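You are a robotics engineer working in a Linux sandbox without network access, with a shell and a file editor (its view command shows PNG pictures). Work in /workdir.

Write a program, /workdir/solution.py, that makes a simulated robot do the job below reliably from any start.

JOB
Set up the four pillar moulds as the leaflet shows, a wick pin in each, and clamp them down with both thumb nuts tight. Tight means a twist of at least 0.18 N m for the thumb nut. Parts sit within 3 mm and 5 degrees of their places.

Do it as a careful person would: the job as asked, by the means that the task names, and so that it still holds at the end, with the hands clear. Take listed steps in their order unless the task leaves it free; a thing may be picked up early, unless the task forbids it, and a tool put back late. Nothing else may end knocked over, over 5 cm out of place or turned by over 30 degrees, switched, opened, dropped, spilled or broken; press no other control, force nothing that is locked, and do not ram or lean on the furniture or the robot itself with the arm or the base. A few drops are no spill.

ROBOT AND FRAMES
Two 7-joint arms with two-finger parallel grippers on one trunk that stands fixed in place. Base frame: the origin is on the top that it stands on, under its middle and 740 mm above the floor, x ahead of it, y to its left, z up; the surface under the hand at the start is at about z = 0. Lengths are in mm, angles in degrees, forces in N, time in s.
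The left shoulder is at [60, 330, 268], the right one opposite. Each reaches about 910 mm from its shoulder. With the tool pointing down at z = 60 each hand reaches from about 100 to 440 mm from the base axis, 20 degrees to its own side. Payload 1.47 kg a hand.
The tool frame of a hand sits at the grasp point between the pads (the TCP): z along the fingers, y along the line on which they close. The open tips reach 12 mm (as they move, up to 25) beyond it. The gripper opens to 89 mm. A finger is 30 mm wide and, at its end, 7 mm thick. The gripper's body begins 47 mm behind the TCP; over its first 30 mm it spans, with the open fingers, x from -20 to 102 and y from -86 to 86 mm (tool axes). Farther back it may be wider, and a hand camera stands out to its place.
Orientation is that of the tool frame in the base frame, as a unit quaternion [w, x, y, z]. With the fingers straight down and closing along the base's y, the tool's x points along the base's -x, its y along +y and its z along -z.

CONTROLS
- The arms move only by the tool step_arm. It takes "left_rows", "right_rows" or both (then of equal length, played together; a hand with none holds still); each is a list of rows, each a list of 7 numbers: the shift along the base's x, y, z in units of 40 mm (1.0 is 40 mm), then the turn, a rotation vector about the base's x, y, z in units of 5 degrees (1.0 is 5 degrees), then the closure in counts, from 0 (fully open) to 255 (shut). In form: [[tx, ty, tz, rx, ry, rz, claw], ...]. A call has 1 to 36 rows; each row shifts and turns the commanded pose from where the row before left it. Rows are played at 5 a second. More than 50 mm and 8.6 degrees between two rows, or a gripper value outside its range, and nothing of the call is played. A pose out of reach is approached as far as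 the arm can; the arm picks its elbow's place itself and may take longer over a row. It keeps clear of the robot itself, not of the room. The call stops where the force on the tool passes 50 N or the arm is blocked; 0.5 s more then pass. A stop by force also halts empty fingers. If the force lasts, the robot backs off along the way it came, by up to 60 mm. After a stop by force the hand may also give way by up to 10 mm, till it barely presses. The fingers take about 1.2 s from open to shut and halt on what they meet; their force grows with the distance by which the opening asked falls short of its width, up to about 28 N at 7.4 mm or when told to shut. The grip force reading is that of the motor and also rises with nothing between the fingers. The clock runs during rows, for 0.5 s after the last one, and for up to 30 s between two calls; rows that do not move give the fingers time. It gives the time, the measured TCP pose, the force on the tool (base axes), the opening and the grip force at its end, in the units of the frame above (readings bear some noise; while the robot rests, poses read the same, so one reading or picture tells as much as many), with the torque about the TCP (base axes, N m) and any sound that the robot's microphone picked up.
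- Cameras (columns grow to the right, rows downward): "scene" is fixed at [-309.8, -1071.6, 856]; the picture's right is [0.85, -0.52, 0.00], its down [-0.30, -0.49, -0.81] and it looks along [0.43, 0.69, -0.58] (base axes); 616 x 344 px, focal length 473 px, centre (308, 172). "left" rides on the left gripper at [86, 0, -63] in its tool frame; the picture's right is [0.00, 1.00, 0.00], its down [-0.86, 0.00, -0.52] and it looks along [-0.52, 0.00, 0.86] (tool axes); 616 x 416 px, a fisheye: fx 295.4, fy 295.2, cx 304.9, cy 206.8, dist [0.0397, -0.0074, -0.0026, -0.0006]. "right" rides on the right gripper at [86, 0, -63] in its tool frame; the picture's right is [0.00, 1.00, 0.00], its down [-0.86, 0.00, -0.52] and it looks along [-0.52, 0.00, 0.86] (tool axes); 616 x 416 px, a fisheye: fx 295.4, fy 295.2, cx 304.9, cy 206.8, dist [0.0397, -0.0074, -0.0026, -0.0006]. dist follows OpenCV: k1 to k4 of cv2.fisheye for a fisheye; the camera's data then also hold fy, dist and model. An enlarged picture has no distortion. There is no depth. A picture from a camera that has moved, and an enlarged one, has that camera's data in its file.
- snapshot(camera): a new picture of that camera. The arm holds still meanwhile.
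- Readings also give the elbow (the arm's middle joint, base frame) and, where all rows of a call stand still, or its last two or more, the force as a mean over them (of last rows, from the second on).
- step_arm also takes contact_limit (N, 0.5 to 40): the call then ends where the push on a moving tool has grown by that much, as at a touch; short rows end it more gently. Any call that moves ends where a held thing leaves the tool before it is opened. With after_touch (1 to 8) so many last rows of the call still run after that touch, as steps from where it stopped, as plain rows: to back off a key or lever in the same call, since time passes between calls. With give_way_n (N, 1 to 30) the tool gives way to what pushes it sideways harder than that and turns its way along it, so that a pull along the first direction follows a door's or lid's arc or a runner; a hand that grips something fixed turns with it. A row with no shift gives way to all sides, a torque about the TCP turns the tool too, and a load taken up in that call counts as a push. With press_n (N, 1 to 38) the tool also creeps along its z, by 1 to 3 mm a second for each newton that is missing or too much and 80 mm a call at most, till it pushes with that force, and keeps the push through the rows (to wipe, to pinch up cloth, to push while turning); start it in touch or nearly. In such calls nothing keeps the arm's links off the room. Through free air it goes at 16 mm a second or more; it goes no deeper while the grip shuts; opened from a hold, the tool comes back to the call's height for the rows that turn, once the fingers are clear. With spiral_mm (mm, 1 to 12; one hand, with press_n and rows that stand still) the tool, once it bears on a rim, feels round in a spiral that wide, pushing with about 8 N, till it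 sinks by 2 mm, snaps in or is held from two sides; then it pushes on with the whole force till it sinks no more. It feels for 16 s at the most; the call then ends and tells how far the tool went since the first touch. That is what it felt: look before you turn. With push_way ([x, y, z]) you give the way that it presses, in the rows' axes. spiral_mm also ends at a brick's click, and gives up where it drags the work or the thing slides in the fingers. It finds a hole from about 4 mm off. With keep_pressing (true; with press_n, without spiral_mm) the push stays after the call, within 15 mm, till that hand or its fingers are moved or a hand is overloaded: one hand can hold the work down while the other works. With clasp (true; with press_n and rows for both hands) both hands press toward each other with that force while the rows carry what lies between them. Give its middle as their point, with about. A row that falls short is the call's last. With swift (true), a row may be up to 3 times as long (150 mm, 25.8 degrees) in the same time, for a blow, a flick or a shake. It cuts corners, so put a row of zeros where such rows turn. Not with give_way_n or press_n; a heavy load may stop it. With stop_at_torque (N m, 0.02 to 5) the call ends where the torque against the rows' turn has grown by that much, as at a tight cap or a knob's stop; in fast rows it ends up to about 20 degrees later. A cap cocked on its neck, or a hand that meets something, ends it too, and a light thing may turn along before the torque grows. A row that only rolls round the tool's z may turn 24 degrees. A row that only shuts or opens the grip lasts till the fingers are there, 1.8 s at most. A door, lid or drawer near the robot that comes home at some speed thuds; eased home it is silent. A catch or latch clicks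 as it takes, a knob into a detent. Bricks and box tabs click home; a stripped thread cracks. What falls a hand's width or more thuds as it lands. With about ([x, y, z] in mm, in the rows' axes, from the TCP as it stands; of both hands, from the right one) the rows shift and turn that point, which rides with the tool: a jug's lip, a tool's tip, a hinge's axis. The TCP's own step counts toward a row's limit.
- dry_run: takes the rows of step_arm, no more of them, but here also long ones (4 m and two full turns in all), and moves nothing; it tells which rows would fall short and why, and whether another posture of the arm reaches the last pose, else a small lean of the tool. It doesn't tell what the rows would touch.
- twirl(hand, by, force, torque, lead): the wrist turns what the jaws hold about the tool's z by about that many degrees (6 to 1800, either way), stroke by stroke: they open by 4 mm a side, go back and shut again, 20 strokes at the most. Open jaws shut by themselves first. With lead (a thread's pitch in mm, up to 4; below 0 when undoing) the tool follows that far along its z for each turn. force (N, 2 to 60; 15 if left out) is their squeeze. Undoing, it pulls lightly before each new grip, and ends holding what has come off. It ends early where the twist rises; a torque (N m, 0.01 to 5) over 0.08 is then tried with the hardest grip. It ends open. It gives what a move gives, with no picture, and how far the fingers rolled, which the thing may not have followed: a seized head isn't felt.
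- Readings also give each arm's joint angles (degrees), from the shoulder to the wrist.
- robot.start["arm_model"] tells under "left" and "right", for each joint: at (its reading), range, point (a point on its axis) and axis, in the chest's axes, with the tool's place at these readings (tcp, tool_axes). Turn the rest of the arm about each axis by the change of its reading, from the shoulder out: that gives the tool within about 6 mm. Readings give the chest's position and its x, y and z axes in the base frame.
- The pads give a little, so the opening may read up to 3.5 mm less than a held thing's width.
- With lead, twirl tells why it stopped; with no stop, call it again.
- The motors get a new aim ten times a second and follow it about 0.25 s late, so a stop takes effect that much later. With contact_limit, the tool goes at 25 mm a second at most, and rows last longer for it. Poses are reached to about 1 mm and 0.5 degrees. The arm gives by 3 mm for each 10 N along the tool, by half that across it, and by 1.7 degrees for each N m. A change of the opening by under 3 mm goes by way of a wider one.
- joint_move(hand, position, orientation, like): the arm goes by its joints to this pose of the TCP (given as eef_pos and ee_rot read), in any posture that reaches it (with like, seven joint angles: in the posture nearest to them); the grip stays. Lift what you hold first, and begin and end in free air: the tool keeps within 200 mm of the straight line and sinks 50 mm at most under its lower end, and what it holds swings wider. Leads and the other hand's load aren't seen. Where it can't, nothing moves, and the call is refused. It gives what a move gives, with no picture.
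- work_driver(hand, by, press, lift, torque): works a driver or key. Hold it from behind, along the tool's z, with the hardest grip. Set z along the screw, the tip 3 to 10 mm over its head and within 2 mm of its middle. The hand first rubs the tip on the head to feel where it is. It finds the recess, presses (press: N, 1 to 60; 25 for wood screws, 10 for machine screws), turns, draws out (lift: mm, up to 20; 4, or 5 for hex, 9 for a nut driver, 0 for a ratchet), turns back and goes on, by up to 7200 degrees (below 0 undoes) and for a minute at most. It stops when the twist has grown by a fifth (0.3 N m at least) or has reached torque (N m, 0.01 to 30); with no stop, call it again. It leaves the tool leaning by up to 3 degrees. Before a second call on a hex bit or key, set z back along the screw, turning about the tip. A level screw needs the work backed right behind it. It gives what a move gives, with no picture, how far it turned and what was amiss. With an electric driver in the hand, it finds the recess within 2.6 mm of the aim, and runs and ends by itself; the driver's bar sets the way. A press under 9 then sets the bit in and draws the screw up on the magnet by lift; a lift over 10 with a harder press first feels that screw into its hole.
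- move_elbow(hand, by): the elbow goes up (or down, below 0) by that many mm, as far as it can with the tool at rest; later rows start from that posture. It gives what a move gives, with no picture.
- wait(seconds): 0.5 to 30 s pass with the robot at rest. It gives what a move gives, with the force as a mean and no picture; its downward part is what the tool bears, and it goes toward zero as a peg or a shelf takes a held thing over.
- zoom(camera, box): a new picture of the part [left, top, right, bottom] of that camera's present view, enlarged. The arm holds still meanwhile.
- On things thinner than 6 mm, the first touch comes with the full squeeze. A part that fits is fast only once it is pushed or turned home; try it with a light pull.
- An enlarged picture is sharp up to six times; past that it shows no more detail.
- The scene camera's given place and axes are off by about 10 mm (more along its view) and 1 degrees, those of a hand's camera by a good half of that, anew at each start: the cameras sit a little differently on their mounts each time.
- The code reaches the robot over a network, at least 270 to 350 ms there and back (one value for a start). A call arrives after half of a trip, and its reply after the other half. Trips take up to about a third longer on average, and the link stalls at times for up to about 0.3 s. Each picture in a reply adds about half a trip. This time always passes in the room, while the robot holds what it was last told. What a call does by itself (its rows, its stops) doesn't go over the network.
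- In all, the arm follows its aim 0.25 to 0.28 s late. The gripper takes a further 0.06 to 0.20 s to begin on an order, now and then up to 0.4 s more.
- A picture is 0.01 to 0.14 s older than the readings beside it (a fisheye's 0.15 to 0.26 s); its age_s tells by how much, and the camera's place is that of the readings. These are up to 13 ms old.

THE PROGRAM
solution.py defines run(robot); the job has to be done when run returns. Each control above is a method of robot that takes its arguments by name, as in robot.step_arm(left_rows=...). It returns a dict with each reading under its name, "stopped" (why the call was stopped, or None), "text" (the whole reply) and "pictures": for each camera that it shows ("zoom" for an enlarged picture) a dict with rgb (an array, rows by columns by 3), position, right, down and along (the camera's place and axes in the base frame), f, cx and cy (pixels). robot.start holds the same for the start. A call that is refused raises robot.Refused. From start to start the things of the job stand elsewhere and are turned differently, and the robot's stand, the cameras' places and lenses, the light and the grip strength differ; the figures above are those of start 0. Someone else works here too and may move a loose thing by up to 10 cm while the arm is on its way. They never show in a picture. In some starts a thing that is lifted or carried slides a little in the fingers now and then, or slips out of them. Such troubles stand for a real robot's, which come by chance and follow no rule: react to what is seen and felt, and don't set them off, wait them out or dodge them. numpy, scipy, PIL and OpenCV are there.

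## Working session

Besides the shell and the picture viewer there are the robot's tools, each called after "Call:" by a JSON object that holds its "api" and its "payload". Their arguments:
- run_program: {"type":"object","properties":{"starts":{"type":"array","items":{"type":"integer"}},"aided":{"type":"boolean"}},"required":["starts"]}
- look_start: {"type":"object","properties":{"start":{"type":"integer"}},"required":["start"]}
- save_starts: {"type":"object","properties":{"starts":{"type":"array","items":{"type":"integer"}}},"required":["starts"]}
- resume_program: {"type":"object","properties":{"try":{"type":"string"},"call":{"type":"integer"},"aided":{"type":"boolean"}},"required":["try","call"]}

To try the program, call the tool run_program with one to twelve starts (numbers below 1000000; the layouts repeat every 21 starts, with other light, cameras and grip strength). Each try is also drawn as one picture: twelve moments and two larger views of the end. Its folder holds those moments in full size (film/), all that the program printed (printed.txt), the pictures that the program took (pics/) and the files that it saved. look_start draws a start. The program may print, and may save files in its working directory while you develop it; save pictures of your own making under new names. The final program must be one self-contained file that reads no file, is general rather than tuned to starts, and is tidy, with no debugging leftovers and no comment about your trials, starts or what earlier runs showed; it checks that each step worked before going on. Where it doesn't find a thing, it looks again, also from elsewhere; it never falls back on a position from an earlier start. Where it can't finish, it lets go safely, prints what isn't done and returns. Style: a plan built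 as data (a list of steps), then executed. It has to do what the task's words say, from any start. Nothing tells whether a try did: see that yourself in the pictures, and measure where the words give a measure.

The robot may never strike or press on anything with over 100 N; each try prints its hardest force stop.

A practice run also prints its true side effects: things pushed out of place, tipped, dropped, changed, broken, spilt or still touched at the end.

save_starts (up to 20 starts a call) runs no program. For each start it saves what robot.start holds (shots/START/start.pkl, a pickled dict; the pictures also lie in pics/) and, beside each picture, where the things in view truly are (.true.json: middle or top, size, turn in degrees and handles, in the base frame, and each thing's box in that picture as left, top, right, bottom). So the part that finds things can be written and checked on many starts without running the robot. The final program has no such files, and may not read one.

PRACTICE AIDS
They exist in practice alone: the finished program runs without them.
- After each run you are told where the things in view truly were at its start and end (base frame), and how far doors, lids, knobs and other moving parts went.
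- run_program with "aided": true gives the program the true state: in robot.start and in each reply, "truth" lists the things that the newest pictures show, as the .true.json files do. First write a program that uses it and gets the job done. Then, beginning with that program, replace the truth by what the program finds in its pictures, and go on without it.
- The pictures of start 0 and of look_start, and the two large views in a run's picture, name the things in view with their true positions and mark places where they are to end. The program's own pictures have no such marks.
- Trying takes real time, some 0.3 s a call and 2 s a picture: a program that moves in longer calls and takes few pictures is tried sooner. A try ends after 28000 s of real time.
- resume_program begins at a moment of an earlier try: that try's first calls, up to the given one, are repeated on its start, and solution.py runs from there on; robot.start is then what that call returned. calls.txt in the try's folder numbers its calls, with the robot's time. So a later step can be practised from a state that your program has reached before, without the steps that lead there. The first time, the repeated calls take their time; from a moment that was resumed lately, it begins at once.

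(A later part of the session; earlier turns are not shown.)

View /tmp/t.png

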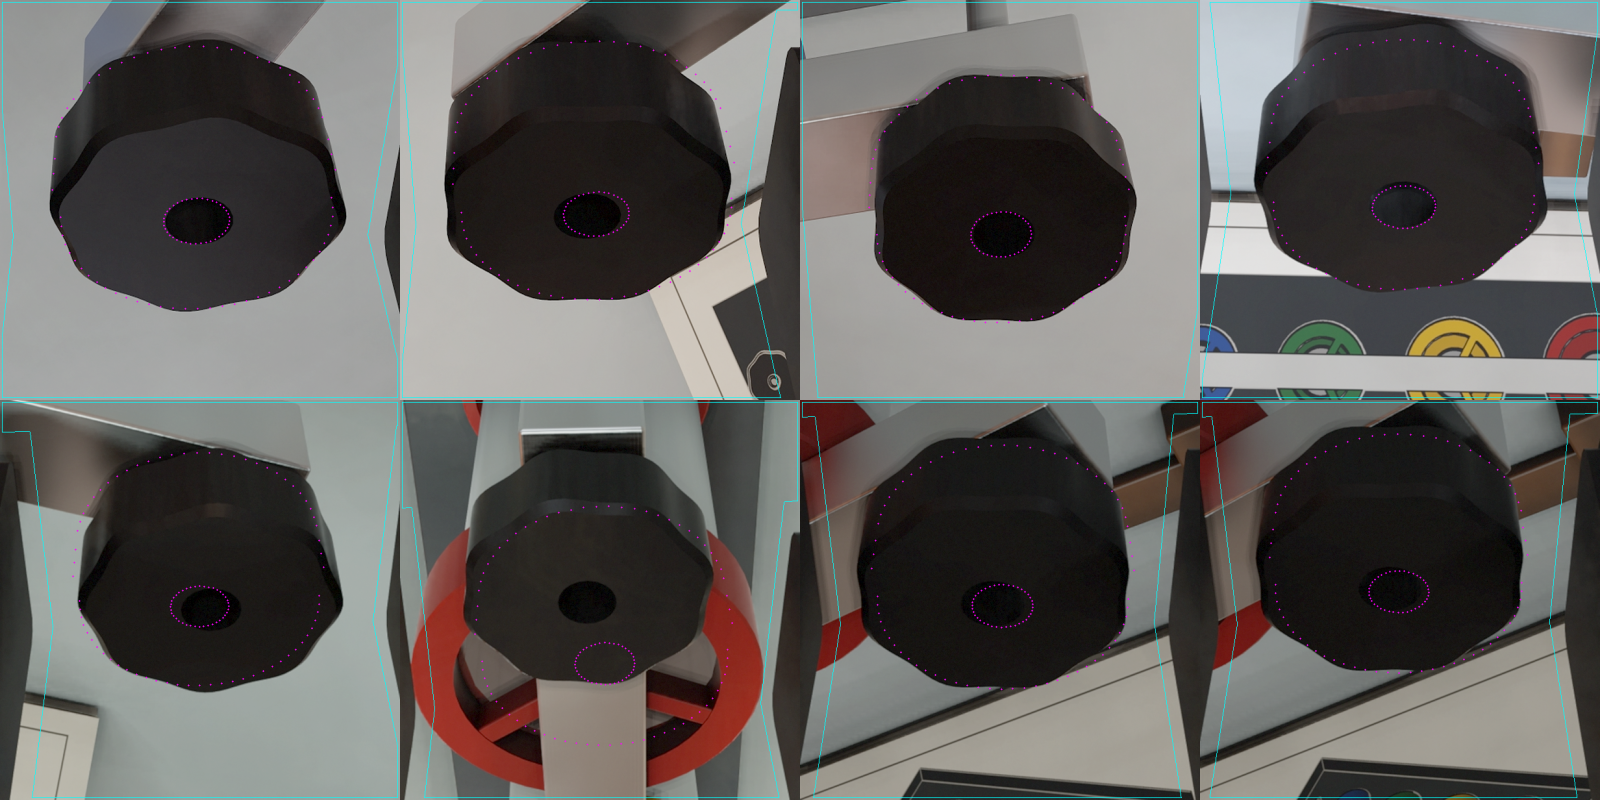

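```bash
cd /workdir; wc -l src/*.py; cat dev/build.sh; cat dev/dbg.py
```

```text
  134 src/a_geometry.py
  203 src/b_kit.py
   41 src/c_hand.py
  233 src/d_vision.py
  208 src/e_arm.py
  216 src/f_survey.py
  175 src/g_scene.py
  220 src/h_hands.py
   77 src/i_survey.py
  318 src/j_job.py
   66 src/k_plan.py
 1891 total
#!/bin/bash
# usage: build.sh [extra.py]  -> solution.py = src/*.py (+ extra)
cd /workdir; cat src/*.py $@ > solution.py; python3 -m py_compile solution.py && wc -l solution.py
import pickle
np.set_printoptions(precision=2,suppress=True,linewidth=200)
_N=[0]
_C=[0]; _call=Link.call
def _counted(self,control,**k):
    _C[0]+=1; return _call(self,control,**k)
Link.call=_counted
def _P(p): return (p.at,p.axes)
def dump_state(job):
    h=job.hands; sc=job.scene
    pickle.dump(dict(parts=[(p.kind,p.colour,_P(p.pose)) for p in sc.parts],leaflet=_P(sc.leaflet),solid=np.packbits(sc.clutter.solid),shape=sc.clutter.solid.shape,
        filled={k:sc.parts.index(p) for k,p in job.filled.items()},side=h.arm and h.arm.side,
        arms={s:(a.mount.error,np.mean(a.biases,axis=0),a.claw,{k:v for k,v in a.lens.items() if k!='rgb'}) for s,a in h.arms.items()}),open('s%04d.pkl'%_C[0],'wb'))
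def log(*a,view=None,items=(),quiet=False,job=None):
    if quiet: return
    tag=''
    if job: dump_state(job); tag='call %d t=%d'%(_C[0],job.hands.link.readings['time'])
    if view is not None:
        _N[0]+=1; tag='[%03d]'%_N[0]
        im=view.rgb.copy()
        cv2.drawContours(im,cv2.findContours(view.open_pixels,cv2.RETR_LIST,cv2.CHAIN_APPROX_NONE)[0],-1,(0,255,255),1)
        for shape,pose in items:
            P=shape.seen_from(pose.inverse().apply(view.eye.at),np.linalg.norm(view.eye.at-pose.at)<.45*view.focal[0])[0]
            if len(P):
              for u,v in view.project(pose.apply(P)):
                if 0<=u<im.shape[1] and 0<=v<im.shape[0]: cv2.circle(im,(int(round(u)),int(round(v))),1,(255,0,255),-1)
        cv2.putText(im,tag+str(a[0]),(5,20),0,.7,(255,255,0),2)
        cv2.imwrite('o%03d.jpg'%_N[0],im[...,::-1])
        pickle.dump(dict(rgb=view.rgb,position=view.given.at,right=view.given.axes[:,0],down=view.given.axes[:,1],along=view.given.axes[:,2],f=view.focal[0],fy=view.focal[1],cx=view.centre[0],cy=view.centre[1],dist=view.distortion,model='fisheye' if view.distortion is not None else None,error=view.mount.error,opening=view.opening,poses=[(p.at,p.axes) for _,p in items]),open('v%03d.pkl'%_N[0],'wb'))
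    open('log.txt','a').write(' '.join(str(round(x,2)) if isinstance(x,float) else str(x) for x in (*a,tag))+'\n')
```

```bash
cd /workdir; cat src/a_geometry.py src/b_kit.py src/c_hand.py src/d_vision.py
```

```text
"""Set up the pillar mould kit: feet, wick pins, tubes, caps, clamp bar and thumb nuts.

The hand cameras survey the table and calibrate themselves on the coloured parts.
The leaflet's steps are then laid out as a plan and carried out one by one; each
part is found again just before it is gripped, measured in the hand, set in by
touch and checked in a picture.  Lengths are in mm and angles in degrees.
"""
from dataclasses import dataclass, field
from functools import lru_cache

import cv2
import numpy as np
from scipy import ndimage
from scipy.optimize import least_squares
from scipy.spatial import ConvexHull
from scipy.spatial.transform import Rotation

# ------------------------------------------------------------------ geometry

UP = np.array([0.0, 0.0, 1.0])
POINTING_DOWN = np.diag([-1.0, 1.0, -1.0])


def turn(vector):
    """Rotation matrix of a rotation vector in degrees."""
    return cv2.Rodrigues(np.radians(np.asarray(vector, float)))[0]


def turn_y(angle):
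    c, s = np.cos(np.radians(angle)), np.sin(np.radians(angle))
    return np.array([[c, 0, s], [0, 1, 0], [-s, 0, c]])


def turn_z(angle):
    c, s = np.cos(np.radians(angle)), np.sin(np.radians(angle))
    return np.array([[c, -s, 0], [s, c, 0], [0, 0, 1]])


def turn_between(start, end):
    """Rotation vector (degrees, base axes) that takes one orientation to another."""
    return Rotation.from_matrix(end @ start.T).as_rotvec(degrees=True)


def heading(vector):
    return float(np.degrees(np.arctan2(vector[1], vector[0])))


def wrap(angle):
    return (angle + 180) % 360 - 180


def unit(vector):
    return vector / np.maximum(np.linalg.norm(vector, axis=-1, keepdims=True), 1e-9)


def apart(a, b):
    """Distance between two points as seen from above."""
    return float(np.hypot(a[0] - b[0], a[1] - b[1]))


@dataclass
class Pose:
    """A frame: its origin and its axes (as columns)."""
    at: np.ndarray
    axes: np.ndarray = field(default_factory=lambda: np.eye(3))

    def __post_init__(self):
        self.at = np.array(self.at, float)

    def __matmul__(self, other):
        return Pose(self.apply(other.at), self.axes @ other.axes)

    def apply(self, points):
        return np.asarray(points, float) @ self.axes.T + self.at

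    def inverse(self):
        return Pose(-self.at @ self.axes, self.axes.T)

    def shifted(self, by):
        return Pose(self.at + by, self.axes)

    def nudged(self, change):
        """Shifted by change[:3] and turned about its origin by change[3:]."""
        return Pose(self.at + change[:3], turn(change[3:]) @ self.axes)

    @property
    def yaw(self):
        return heading(self.axes[:, 0])

    @property
    def lean(self):
        """Angle of its z from the vertical."""
        return float(np.degrees(np.arccos(np.clip(self.axes[2, 2], -1, 1))))


def outside(*gaps):
    """Distance from a box, given the signed distances from its faces; below zero inside."""
    gaps = np.stack(np.broadcast_arrays(*gaps))
    return np.linalg.norm(np.maximum(gaps, 0), axis=0) + np.minimum(gaps.max(axis=0), 0)


@dataclass
class Block:
    """A solid from the table up to `top`, on a rectangle that is rounded out by `radius`."""
    at: np.ndarray
    radius: float
    top: float
    half: tuple = (0, 0)
    yaw: float = 0.0

    def beside(self, points):
        local = np.abs((points[..., :2] - self.at[:2]) @ turn_z(self.yaw)[:2, :2]) - self.half
        return outside(local[..., 0], local[..., 1]) - self.radius

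    def distance(self, points):
        return outside(self.beside(points), points[..., 2] - self.top)

    def is_under(self, point):
        """Whether it is a round thing in the same stack as a point."""
        return apart(self.at, point) < 5 and max(self.half) < 10


def surface(hulls, spacing):
    """Points all over the convex hulls of these sets of corners."""
    points = []
    for corners in hulls:
        for a, b, c in corners[ConvexHull(corners).simplices]:
            count = int(np.linalg.norm([a - b, b - c, c - a], axis=1).max() / spacing * 1.5) + 1
            u, v = np.triu_indices(count + 1)
            points.append(a + np.outer(u / count, b - a) + np.outer(1 - v / count, c - a))
    points = np.concatenate(points)
    return points[np.unique(np.rint(points / spacing), axis=0, return_index=True)[1]]


# ------------------------------------------------------------------- the kit

COLOURS = ("red", "yellow", "green", "blue")
RINGS = ("foot", "cap")
RING_RADIUS = dict(zip(COLOURS, (29.0, 26.0, 23.0, 20.0)))
TUBE_RADIUS = dict(zip(COLOURS, (24.0, 21.0, 18.0, 15.0)))
RECESS_AT = dict(zip(COLOURS, (-100.0, -26.0, 42.0, 104.0)))   # along the plate
HEIGHT = {"foot": 20.0, "pin": 100.0, "tube": 90.0, "cap": 14.0, "bar": 14.0, "nut": 16.8, "plate": 16.0}
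PLATE_HALF = (165.0, 45.0)
BAR_HALF = (162.0, 8.0)
STUD_AT, STUD_RADIUS, STUD_TOP = 150.0, 3.0, 140.0
RECESS_PLAY = 0.9
PIN_RADIUS, DISC_RADIUS, DISC_HEIGHT = 2.45, 11.0, 4.0
TUBE_WALL = 2.7
HOLE_RADIUS, CHAMFER = 4.3, 0.25
NUT_RADIUS, BOSS_HEIGHT, PITCH = 14.6, 7.3, 1.0
LEAFLET_HALF, LEAFLET_LENGTH, LEAFLET_LEAN = 210.0, 297.0, 28.3
SEAT_Z = {"foot": 10.0, "pin": 15.0, "tube": 20.0, "cap": 102.0, "bar": 116.0, "nut": 136.2}     # underside, in place
ENTRY_Z = {"foot": 16.0, "pin": 20.0, "tube": 30.0, "cap": 111.0, "bar": 140.0, "nut": 140.0}   # where it begins to fit
CLAMPED_Z = 130.0        # the underside of a nut that is screwed down
GRIP_Z = {"foot": 8.0, "pin": 55.0, "tube": 62.0, "cap": 2.5, "bar": 2.5, "nut": 5.0}            # finger tips, on the part


OUTLINE, CREASE, DETAIL = range(3)     # an edge counts in the outline only, wherever it shows, or only from close by


class Shape:
    """The edges of a part in its own frame, whose origin is the middle of its underside.

    An edge is a row of points, each with its tangent and the normals of the two
    faces that meet there.  `channel` and `sign` tell how the outline stands out.
    """

    def __init__(self, channel="grey", sign=0):
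        self.channel, self.sign = channel, sign
        self.samples = np.zeros((0, 4, 3))
        self.roles = np.zeros(0, int)
        self.walls = []

    def add(self, points, tangents, face_a, face_b, role):
        rows = np.stack(np.broadcast_arrays(points, tangents, face_a, face_b), axis=1)
        self.samples = np.concatenate([self.samples, rows])
        self.roles = np.concatenate([self.roles, np.full(len(rows), role)])
        return self

    def circle(self, radius, z, role=OUTLINE, face=1, x=0.0, count=64):
        angle = (np.arange(count) + 0.5) * 2 * np.pi / count
        out = np.column_stack([np.cos(angle), np.sin(angle), np.zeros(count)])
        return self.add(out * radius + [x, 0, z], np.cross(UP, out), face * UP, out, role)

    def hole(self, radius, z, role=CREASE, face=1, x=0.0, count=48):
        self.circle(radius, z, role, face, x, count).samples[-count:, 3] = face * UP
        return self

    def wall(self, radius, low, high, count=10, taper=0.0):
        heights = np.linspace(low, high, count + 2)[1:-1]
        self.walls.append((radius - taper * (heights - low), heights, taper))
        return self

    def cylinder(self, radius, low, high):
        return self.circle(radius, high, DETAIL).circle(radius, low, face=-1).wall(radius, low, high, 3)

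    def box(self, half_x, half_y, height, spacing, role):
        half, eye = np.array([half_x, half_y, height / 2]), np.eye(3)
        for along in range(3):
            a, b = (along + 1) % 3, (along + 2) % 3
            count = max(4, int(2 * half[along] / spacing))
            row = np.outer(np.linspace(-1, 1, count + 2)[1:-1] * half[along], eye[along]) + UP * height / 2
            for face_a in (eye[a], -eye[a]):
                for face_b in (eye[b], -eye[b]):
                    self.add(row + (face_a + face_b) * half, eye[along], face_a, face_b, role)
        return self

    def seen_from(self, eye, close):
        """Points, tangents, outward directions and contrast signs of the edges that show."""
        points, tangents, face_a, face_b = self.samples.transpose(1, 0, 2)
        front_a, front_b = (np.sum((eye - points) * face, axis=1) > 0 for face in (face_a, face_b))
        outline = front_a != front_b
        shown = outline | front_a & ((self.roles == CREASE) | (self.roles == DETAIL) & close)
        rows = [(points[shown], tangents[shown], (face_a + face_b)[shown], self.sign * outline[shown])]
        distance = np.hypot(*eye[:2])
        for radii, heights, taper in self.walls:
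            cosine = (radii[0] - taper * (eye[2] - heights[0])) / max(distance, 1e-6)
            for side in (-1, 1) if abs(cosine) < 0.77 else ():
                angle = np.arctan2(eye[1], eye[0]) + side * np.arccos(cosine)
                out = np.tile([np.cos(angle), np.sin(angle), 0], (len(heights), 1))
                rows.append((out * radii[:, None] + np.outer(heights, UP), UP - taper * out,
                             out, np.full(len(heights), self.sign)))
        return [np.concatenate(column) for column in zip(*rows)]


@lru_cache
def shape_of(kind, colour=None, sunk=False):
    height = HEIGHT[kind]
    if kind in RINGS:
        radius = RING_RADIUS[colour]
        shape = Shape(colour, 1).cylinder(radius - 0.15, 5.0 if sunk else 1.3 if kind == "foot" else 0.3, height - 0.3)
        if kind == "foot":
            return shape.hole(radius - 3.15, height, DETAIL)
        return shape.hole(radius - 7.05, height, DETAIL).hole(7.5, height, DETAIL, count=20).hole(3.15, height, DETAIL, count=20)
    if kind == "tube":
        radius = TUBE_RADIUS[colour]
        return (Shape().circle(radius - 0.3, height, CREASE, count=48).hole(radius - TUBE_WALL, height, count=64)
                .circle(radius, 0, face=-1, count=48).wall(radius, 0, height, count=14))
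    if kind == "pin":
        return (Shape().circle(DISC_RADIUS - 0.3, DISC_HEIGHT - 0.2, DETAIL, count=40)
                .circle(DISC_RADIUS - 0.1, 0.5, face=-1, count=40).wall(PIN_RADIUS, DISC_HEIGHT, height - 6, count=18)
                .wall(PIN_RADIUS, height - 5, height, count=10, taper=0.36).circle(0.7, height, count=24))
    if kind == "nut":
        return (Shape("light", -1).circle(NUT_RADIUS - 1, height).circle(NUT_RADIUS, BOSS_HEIGHT, face=-1)
                .wall(NUT_RADIUS, BOSS_HEIGHT, height - 1, 3).hole(3.3, height, DETAIL, count=40))
    if kind == "bar":
        shape = Shape().box(BAR_HALF[0] - CHAMFER, BAR_HALF[1] - CHAMFER, height, 6, DETAIL)
        for x in (-STUD_AT, STUD_AT):
            shape.hole(HOLE_RADIUS, height, x=x, count=16).hole(HOLE_RADIUS, 0, x=x, count=16, face=-1)
        return shape
    shape = Shape("light", -1).box(*PLATE_HALF, height, 6, OUTLINE)
    for colour in COLOURS:
        shape.hole(RING_RADIUS[colour] + RECESS_PLAY, height, x=RECESS_AT[colour])
    return shape


def leaflet_shape():
    up, front, side = turn_y(LEAFLET_LEAN) @ UP, turn_y(LEAFLET_LEAN) @ [-1, 0, 0], np.array([0.0, 1, 0])
    shape, share = Shape(), np.linspace(0, 1, 30)[:, None]
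    for end in (-1, 1):
        shape.add(end * LEAFLET_HALF * side + share * LEAFLET_LENGTH * up, up, front, end * side, CREASE)
        shape.add((2 * share - 1) * LEAFLET_HALF * side + (end > 0) * LEAFLET_LENGTH * up, side, front, end * up, CREASE)
    return shape


LEAFLET_SHAPE = leaflet_shape()
STUD_SHAPE = Shape().hole(2.0, 0, count=24).circle(STUD_RADIUS, -1.5, count=24).wall(STUD_RADIUS, -24, -2)


@dataclass(eq=False)
class Part:
    kind: str
    colour: str = None       # for a tube: the colour of the foot that it fits
    pose: Pose = None

    def __str__(self):
        return f"{self.colour} {self.kind}" if self.colour else self.kind

    @property
    def shape(self):
        in_recess = self.kind == "foot" and self.pose is not None and abs(self.pose.at[2] - SEAT_Z["foot"]) < 3
        return shape_of(self.kind, self.colour, in_recess)

    @property
    def height(self):
        return HEIGHT[self.kind]

    @property
    def radius(self):
        if self.kind in RINGS:
            return RING_RADIUS[self.colour]
        if self.kind == "tube":
            return TUBE_RADIUS[self.colour]
        return {"pin": PIN_RADIUS, "nut": NUT_RADIUS, "bar": BAR_HALF[1], "plate": PLATE_HALF[1]}[self.kind]

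    @property
    def width(self):
        """The width at which the fingers hold it."""
        return self.height if self.kind == "bar" and not self.upright else 2 * self.radius

    @property
    def upright(self):
        return self.pose.lean < 20

    @property
    def top(self):
        return max(self.pose.apply(hull)[:, 2].max() for hull in self.hulls())

    def blocks(self):
        """The room that it takes up."""
        at, yaw = self.pose.at, self.pose.yaw
        if self.kind == "plate":
            return [Block(at, 0, self.height, PLATE_HALF, yaw)] \
                + [Block(self.pose.apply([x, 0, 0]), STUD_RADIUS, STUD_TOP) for x in (-STUD_AT, STUD_AT)]
        top = self.top
        if self.kind == "bar":
            return [Block(self.pose.apply(UP * self.height / 2), 0, top, BAR_HALF, yaw)]
        tip = self.pose.apply(UP * self.height)
        body = Block((at + tip) / 2, self.radius, top, (apart(at, tip) / 2, 0), heading(tip - at))
        return [body, Block(at, DISC_RADIUS, at[2] + (DISC_HEIGHT if self.upright else DISC_RADIUS))] if self.kind == "pin" else [body]

    def overlaps(self, pose):
        """Whether something else at this pose would stand where this part does."""
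        return min(block.beside(pose.at) for block in self.blocks()) < 6

    def hulls(self):
        """Corner points of its convex pieces, in its own frame."""
        rim = self.shape.samples[:, 0]
        if self.kind == "plate":
            stud = STUD_SHAPE.samples[:, 0] * [1, 1, 0]
            return [rim] + [np.concatenate([stud + [x, 0, z] for z in (0, STUD_TOP)]) for x in (-STUD_AT, STUD_AT)]
        if self.kind == "pin":
            disc = rim[rim[:, 2] < 10]
            return [disc, np.concatenate([disc * [0.25, 0.25, 0] + UP * z for z in (0, self.height)])]
        return [np.vstack([rim, rim * [0.5, 0.5, 0]])] if self.kind == "nut" else [rim]


# ---------------------------------------------------------- the hand's shape

CAMERA_ON_TOOL = Pose([86, 0, -63], np.array([[0, -0.8561, -0.5168], [1, 0, 0], [0, -0.5168, 0.8561]]))
FULL_OPENING = 89.0


def tip_reach(opening):
    """How far the finger tips stand beyond the TCP."""
    return float(np.sqrt(55.0 ** 2 - (opening / 2 - 9.7) ** 2) - 29.9)


def finger_hulls(opening):
    """Corner points of the convex pieces of both fingers, in the tool frame."""
    gap, tip = opening / 2, tip_reach(opening)
    knuckle = (np.interp(opening, [0, 47, 89], [52, 72, 86]), np.interp(opening, [0, 47, 89], [-36, -46, -63]))
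    pad = [(15, gap, tip), (15, gap + 7.5, tip), (15, gap, tip - 33), (15, gap + 13, tip - 33)]
    links = [(15, gap + 1, tip - 33), (15, gap + 15, tip - 33), (15, min(gap + 2, 30), -46), (9, *knuckle),
             (9, knuckle[0] - 4, knuckle[1] + 8), (9, 50, knuckle[1] - 22)]
    return [np.array([(sx * x, sy * y, z) for x, y, z in piece for sx in (-1, 1)])
            for piece in (pad, links) for sy in (-1, 1)]


def slab(*levels):
    """Corner points of a convex piece, given as (z, x from, x to, half width in y) at some levels."""
    return np.array([(x, sy * y, z) for z, x0, x1, y in levels for x in (x0, x1) for sy in (-1, 1)], float)


PALM_HULL = slab((-45, -21, 21, 51), (-100, -24, 24, 51), (-145, -24, 24, 43))
BODY_HULLS = [PALM_HULL,
              slab((-45, -22, 22, 25), (-100, -32, 32, 20), (-145, -37, 37, 18)),
              slab((-76, -57, -30, 15), (-113, -57, -30, 15)),                      # connector box
              slab((-59, 88, 94, 15), (-72, 70, 103, 15), (-93, 80, 100, 15)),      # camera
              slab((-80, 74, 80, 6), (-108, 30, 50, 6), (-120, 30, 34, 6)),         # its stalk
              slab((-145, -38, 38, 50), (-270, -45, 45, 50))]                       # wrist


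@lru_cache
def hand_points(opening, spacing):
    return surface(finger_hulls(opening) + BODY_HULLS, spacing)


# ------------------------------------------------- pictures and edge fitting

CHANNELS = {"red": (0.45, -0.55, -0.55), "yellow": (0.15, 0.15, -1.0), "green": (-0.9, 0.5, -0.25),
            "blue": (-0.75, -0.35, 0.45), "light": (0.33, 0.34, 0.33)}
SHIFT_X, SHIFT_Y, SHIFT_Z, TURN_X, TURN_Y, TURN_Z = np.eye(6)


class Mount:
    """What is learnt about a hand's camera: how it sits (shift and turn), and its arm's offset."""

    def __init__(self):
        self.error = np.zeros(9)


class View:
    """A picture of a hand camera, with its place and the pixels that the fingers hide."""

    def __init__(self, picture, mount, opening=FULL_OPENING):
        self.mount = mount
        self.rgb = picture["rgb"]
        axes = np.column_stack([picture[name] for name in ("right", "down", "along")])
        self.given = Pose(picture["position"], Rotation.from_matrix(axes).as_matrix())
        self.focal = np.array([picture["f"], picture.get("fy", picture["f"])])
        self.centre = np.array([picture["cx"], picture["cy"]])
        self.distortion = picture.get("dist") if picture.get("model") == "fisheye" else None
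        self.opening = opening
        self.open_pixels = self.mask_hand()

    @property
    def eye(self):
        error = self.mount.error
        return (self.given @ Pose(error[:3], turn(error[3:6]))).shifted(error[6:])

    @property
    def tool(self):
        return (self.given @ CAMERA_ON_TOOL.inverse()).shifted(self.mount.error[6:])

    def project(self, points):
        eye = self.eye
        local = (points - eye.at) @ eye.axes
        if self.distortion is None:
            return self.centre + self.focal * local[..., :2] / np.maximum(local[..., 2:], 1e-3)
        radius = np.hypot(local[..., :1], local[..., 1:2]) + 1e-9
        angle = np.arctan2(radius, local[..., 2:])
        bent = angle * np.polyval([*self.distortion[::-1], 1], np.minimum(angle, 1.3) ** 2)
        return self.centre + self.focal * local[..., :2] * bent / radius

    def frame_mask(self):
        rows, columns = self.rgb.shape[:2]
        mask = np.zeros((rows, columns), np.uint8)
        mask[3:-3, 3:-3] = 1
        if self.distortion is not None:
            v, u = np.mgrid[:rows, :columns]
            mask[np.hypot(u - self.centre[0], v - self.centre[1]) > 1.07 * self.focal[0]] = 0
        return mask

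    def mask_hand(self):
        return self.blank(self.frame_mask(), finger_hulls(self.opening) + [PALM_HULL], self.tool)

    def blank(self, mask, hulls, pose, margin=1.2):
        for hull in hulls:
            grown = hull + margin * np.sign(hull - hull.mean(axis=0))
            pixels = np.clip(self.project(pose.apply(grown)), -5000, 5000).astype(np.int32)
            cv2.fillConvexPoly(mask, cv2.convexHull(pixels), 0)
        return mask

    def sample(self, image, pixels, smooth=True):
        flat = np.clip(pixels, -9, 2000).astype(np.float32).reshape(len(pixels), -1, 2)
        values = cv2.remap(image, flat, None, cv2.INTER_LINEAR if smooth else cv2.INTER_NEAREST)
        return values.reshape(pixels.shape[:-1] + image.shape[2:])

    def shows(self, pixels):
        return self.sample(self.open_pixels, pixels, smooth=False) > 0


def hidden_by(blocks, eye, points):
    """Which points lie behind one of the blocks."""
    hidden = np.zeros(len(points), bool)
    ray = eye - points
    for block in blocks:
        below_top = (block.top - points[:, 2]) / np.maximum(ray[:, 2], 1e-3)
        nearest = np.sum((block.at - points)[:, :2] * ray[:, :2], axis=1) / (np.sum(ray[:, :2] ** 2, axis=1) + 1e-9)
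        for share in (np.minimum(nearest, below_top), below_top):
            hidden |= (below_top > 0.005) & (block.beside(points + np.clip(share, 0.005, 1)[:, None] * ray) < 0)
    return hidden


class Scan:
    """The edge strength along short lines across a shape's edges, as one view shows them."""

    def __init__(self, view, shape, pose, reach, blocks=()):
        self.view, eye = view, view.eye
        points, tangents, outward, signs = shape.seen_from(
            pose.inverse().apply(eye.at), np.linalg.norm(eye.at - pose.at) < 0.45 * view.focal[0])
        world = pose.apply(points)
        pixels = view.project(world)
        keep = view.shows(pixels) & ~hidden_by(blocks, eye.at, world) if len(points) else np.zeros(0, bool)
        self.count = int(keep.sum())
        self.share = self.count / max(len(points), 1)
        if self.count < 8:
            self.count = 0
            return
        self.points, world, self.pixels, signs = points[keep], world[keep], pixels[keep], signs[keep]
        along = unit(view.project(world + 0.1 * tangents[keep] @ pose.axes.T) - self.pixels)
        across = along[:, ::-1] * [1, -1]
        out = view.project(world + 0.1 * outward[keep] @ pose.axes.T) - self.pixels
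        self.across = across * np.where(np.sum(across * out, axis=1) < 0, -1, 1)[:, None]
        self.scale = float(np.median(np.linalg.norm(world - eye.at, axis=1)) / view.focal[0])    # mm a pixel
        steps = int(2 * reach / self.scale) + 8
        self.offsets = np.arange(-steps, steps + 1) * 0.5
        lines = self.pixels[:, None] + self.offsets[:, None] * self.across[:, None]
        width = np.clip(0.5 / self.scale, 0.7, 2.5)
        rgb = np.mean([view.sample(view.rgb, lines + side * width * along[:, None]) for side in (-1, 0, 1)], axis=0)
        blur = np.clip(0.35 / self.scale, 1.3, 3.0)
        slope = ndimage.gaussian_filter1d(rgb, blur, axis=1, order=1, mode="nearest") * blur
        if shape.channel == "grey":
            strength = np.sqrt(np.mean(slope ** 2, axis=2))
        else:
            slope = slope @ CHANNELS[shape.channel]
            strength = np.where(signs[:, None] == 0, np.abs(slope), np.maximum(-signs[:, None] * slope, 0))
        self.strength = strength / (0.012 * (rgb.mean(axis=(1, 2))[:, None] + 40)) * view.shows(lines)

    def misfit(self, pose, found):
        """Distances (mm) from the shape's edges at this pose to the found ones."""
        moved = self.view.project(pose.apply(self.points)) - self.pixels
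        return (np.sum(moved * self.across, axis=1) - found) * self.scale

    def gradient(self, pose, freedoms):
        return np.column_stack([self.misfit(pose.nudged(0.1 * freedom), 0) / 0.1 for freedom in freedoms])

    def votes(self, shifts, coarseness):
        """Summed support for each row of edge shifts (mm)."""
        support = self.strength / (self.strength + 2.5)
        support = ndimage.maximum_filter1d(support, 1 + 2 * int(coarseness / self.scale), axis=1)
        column = np.rint(2 * shifts / self.scale).astype(int) + len(self.offsets) // 2
        return support[np.arange(self.count), np.clip(column, 0, len(self.offsets) - 1)].sum(axis=1)

    def peaks(self, spread):
        """Offset (pixels) and weight of the clearest edge near each point."""
        middle = self.strength[:, 1:-1]
        is_peak = (middle >= self.strength[:, :-2]) & (middle > self.strength[:, 2:])
        nearness = np.exp(-0.5 * (self.offsets[1:-1] / max(spread / self.scale, 1.2)) ** 2)
        best = np.argmax(is_peak * np.sqrt(middle) * nearness, axis=1) + 1
        left, top, right = (self.strength[np.arange(self.count), best + k] for k in (-1, 0, 1))
        found = self.offsets[best] + 0.25 * np.clip((right - left) / np.maximum(2 * top - left - right, 1e-6), -1, 1)
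        return found, np.clip(top - 0.7, 0, 1) * is_peak[np.arange(self.count), best - 1]


@dataclass
class Fit:
    pose: Pose
    quality: float = 0.0     # share of the edges in view that were found where they belong
    points: int = 0
    scans: tuple = ()


def fit(shape, pose, views, freedoms, spans, blocks=(), guesses=1):
    """Move a shape till its edges lie on those in the views.

    `freedoms` are the ways in which it may move (rows for Pose.nudged) and `spans` how far it
    is searched along each; a span of 0 leaves that freedom to the final, local adjustment.
    With several `guesses`, that many rough matches and the given pose are followed up.
    """
    freedoms, spans = np.array(freedoms, float), np.array(spans, float)
    size = np.abs(shape.samples[:, 0]).max()
    lever = np.linalg.norm(freedoms[:, :3], axis=1) + np.radians(np.linalg.norm(freedoms[:, 3:], axis=1)) * size

    def scans_at(reach):
        return [scan for scan in (Scan(view, shape, pose, reach, blocks) for view in views) if scan.count]

    if (spans * lever).max() > 0.6:
        scans = scans_at(np.linalg.norm(spans * lever))
        if not scans:
            return Fit(pose)
        cells = 8 if np.count_nonzero(spans) < 4 else 4
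        grid = np.stack(np.meshgrid(*[np.linspace(-span, span, 2 * cells + 1 if span else 1) for span in spans]), -1)
        grid = grid.reshape(-1, len(spans))
        coarseness = (spans * lever).max() / cells
        votes = sum(scan.votes(grid @ scan.gradient(pose, freedoms).T, coarseness) for scan in scans)
        votes = votes - 1e-3 * np.abs(grid).sum(axis=1)
        fits = [fit(shape, pose, views, freedoms, spans * 0, blocks)] if guesses > 1 else []
        for _ in range(guesses):
            best = grid[np.argmax(votes)]
            votes[np.all(np.abs(grid - best) <= 0.3 * spans, axis=1)] = 0
            fits.append(fit(shape, pose.nudged(best @ freedoms), views, freedoms, spans * 0.25, blocks))
        return max(fits, key=lambda found: found.quality - 0.01 * np.linalg.norm(found.pose.at - pose.at))
    for spread in (0.7, 0.5, 0.35, 0.25):
        scans = scans_at(1.5)
        if not scans:
            return Fit(pose)
        found = [scan.peaks(spread) for scan in scans]
        gradient = np.vstack([scan.gradient(pose, freedoms) for scan in scans])
        gap = np.concatenate([offset * scan.scale for scan, (offset, _) in zip(scans, found)])
        blur = np.concatenate([np.full(scan.count, max(spread, 0.6 * scan.scale)) for scan in scans])
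        clarity = np.concatenate([weight for _, weight in found])
        change = np.zeros(len(freedoms))
        for _ in range(4):
            weight = clarity / (blur ** 2 + (gap - gradient @ change) ** 2) ** 2 * blur ** 2
            change = np.linalg.solve(gradient.T * weight @ gradient + 0.3 * np.diag(lever ** 2), gradient.T * weight @ gap)
        pose = pose.nudged(change @ freedoms)
    close = np.abs(gap - gradient @ change) < np.maximum(0.5, 1.7 * blur)
    return Fit(pose, float(np.mean(clarity * close)), len(gap), scans)


def calibrate(mounts, sightings):
    """Adjust the camera mounts and the places of upright parts together.

    `sightings` pairs each part with the scans in which it was found.
    """
    rows = [(index, scan, *scan.peaks(max(0.5, 1.2 * scan.scale)))
            for index, (_, scans) in enumerate(sightings) for scan in scans]
    prior = np.tile([4, 4, 8, 0.6, 0.6, 0.6, 0.5, 0.5, 0.5], len(mounts))
    starts = [part.pose for part, _ in sightings]

    def unpack(values):
        for mount, error in zip(mounts, values[:len(prior)].reshape(-1, 9)):
            mount.error = error.copy()
        return [start.shifted([*shift, 0]) for start, shift in zip(starts, values[len(prior):].reshape(-1, 2))]

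    def misfit(values):
        poses = unpack(values)
        gaps = [scan.misfit(poses[index], found) * clarity / (0.25 + 0.4 * scan.scale)
                for index, scan, found, clarity in rows]
        gaps = np.concatenate(gaps)
        return np.concatenate([0.3 * np.sign(gaps) * np.sqrt(np.log1p(gaps ** 2)), values[:len(prior)] / prior,
                               values[len(prior):] / 20])

    first = np.concatenate([mount.error for mount in mounts] + [np.zeros(2 * len(sightings))])
    solution = least_squares(lambda step: misfit(first + step - 1), np.ones(len(first)), diff_step=1e-3, max_nfev=8)
    for (part, _), pose in zip(sightings, unpack(first + solution.x - 1)):
        part.pose = pose
```

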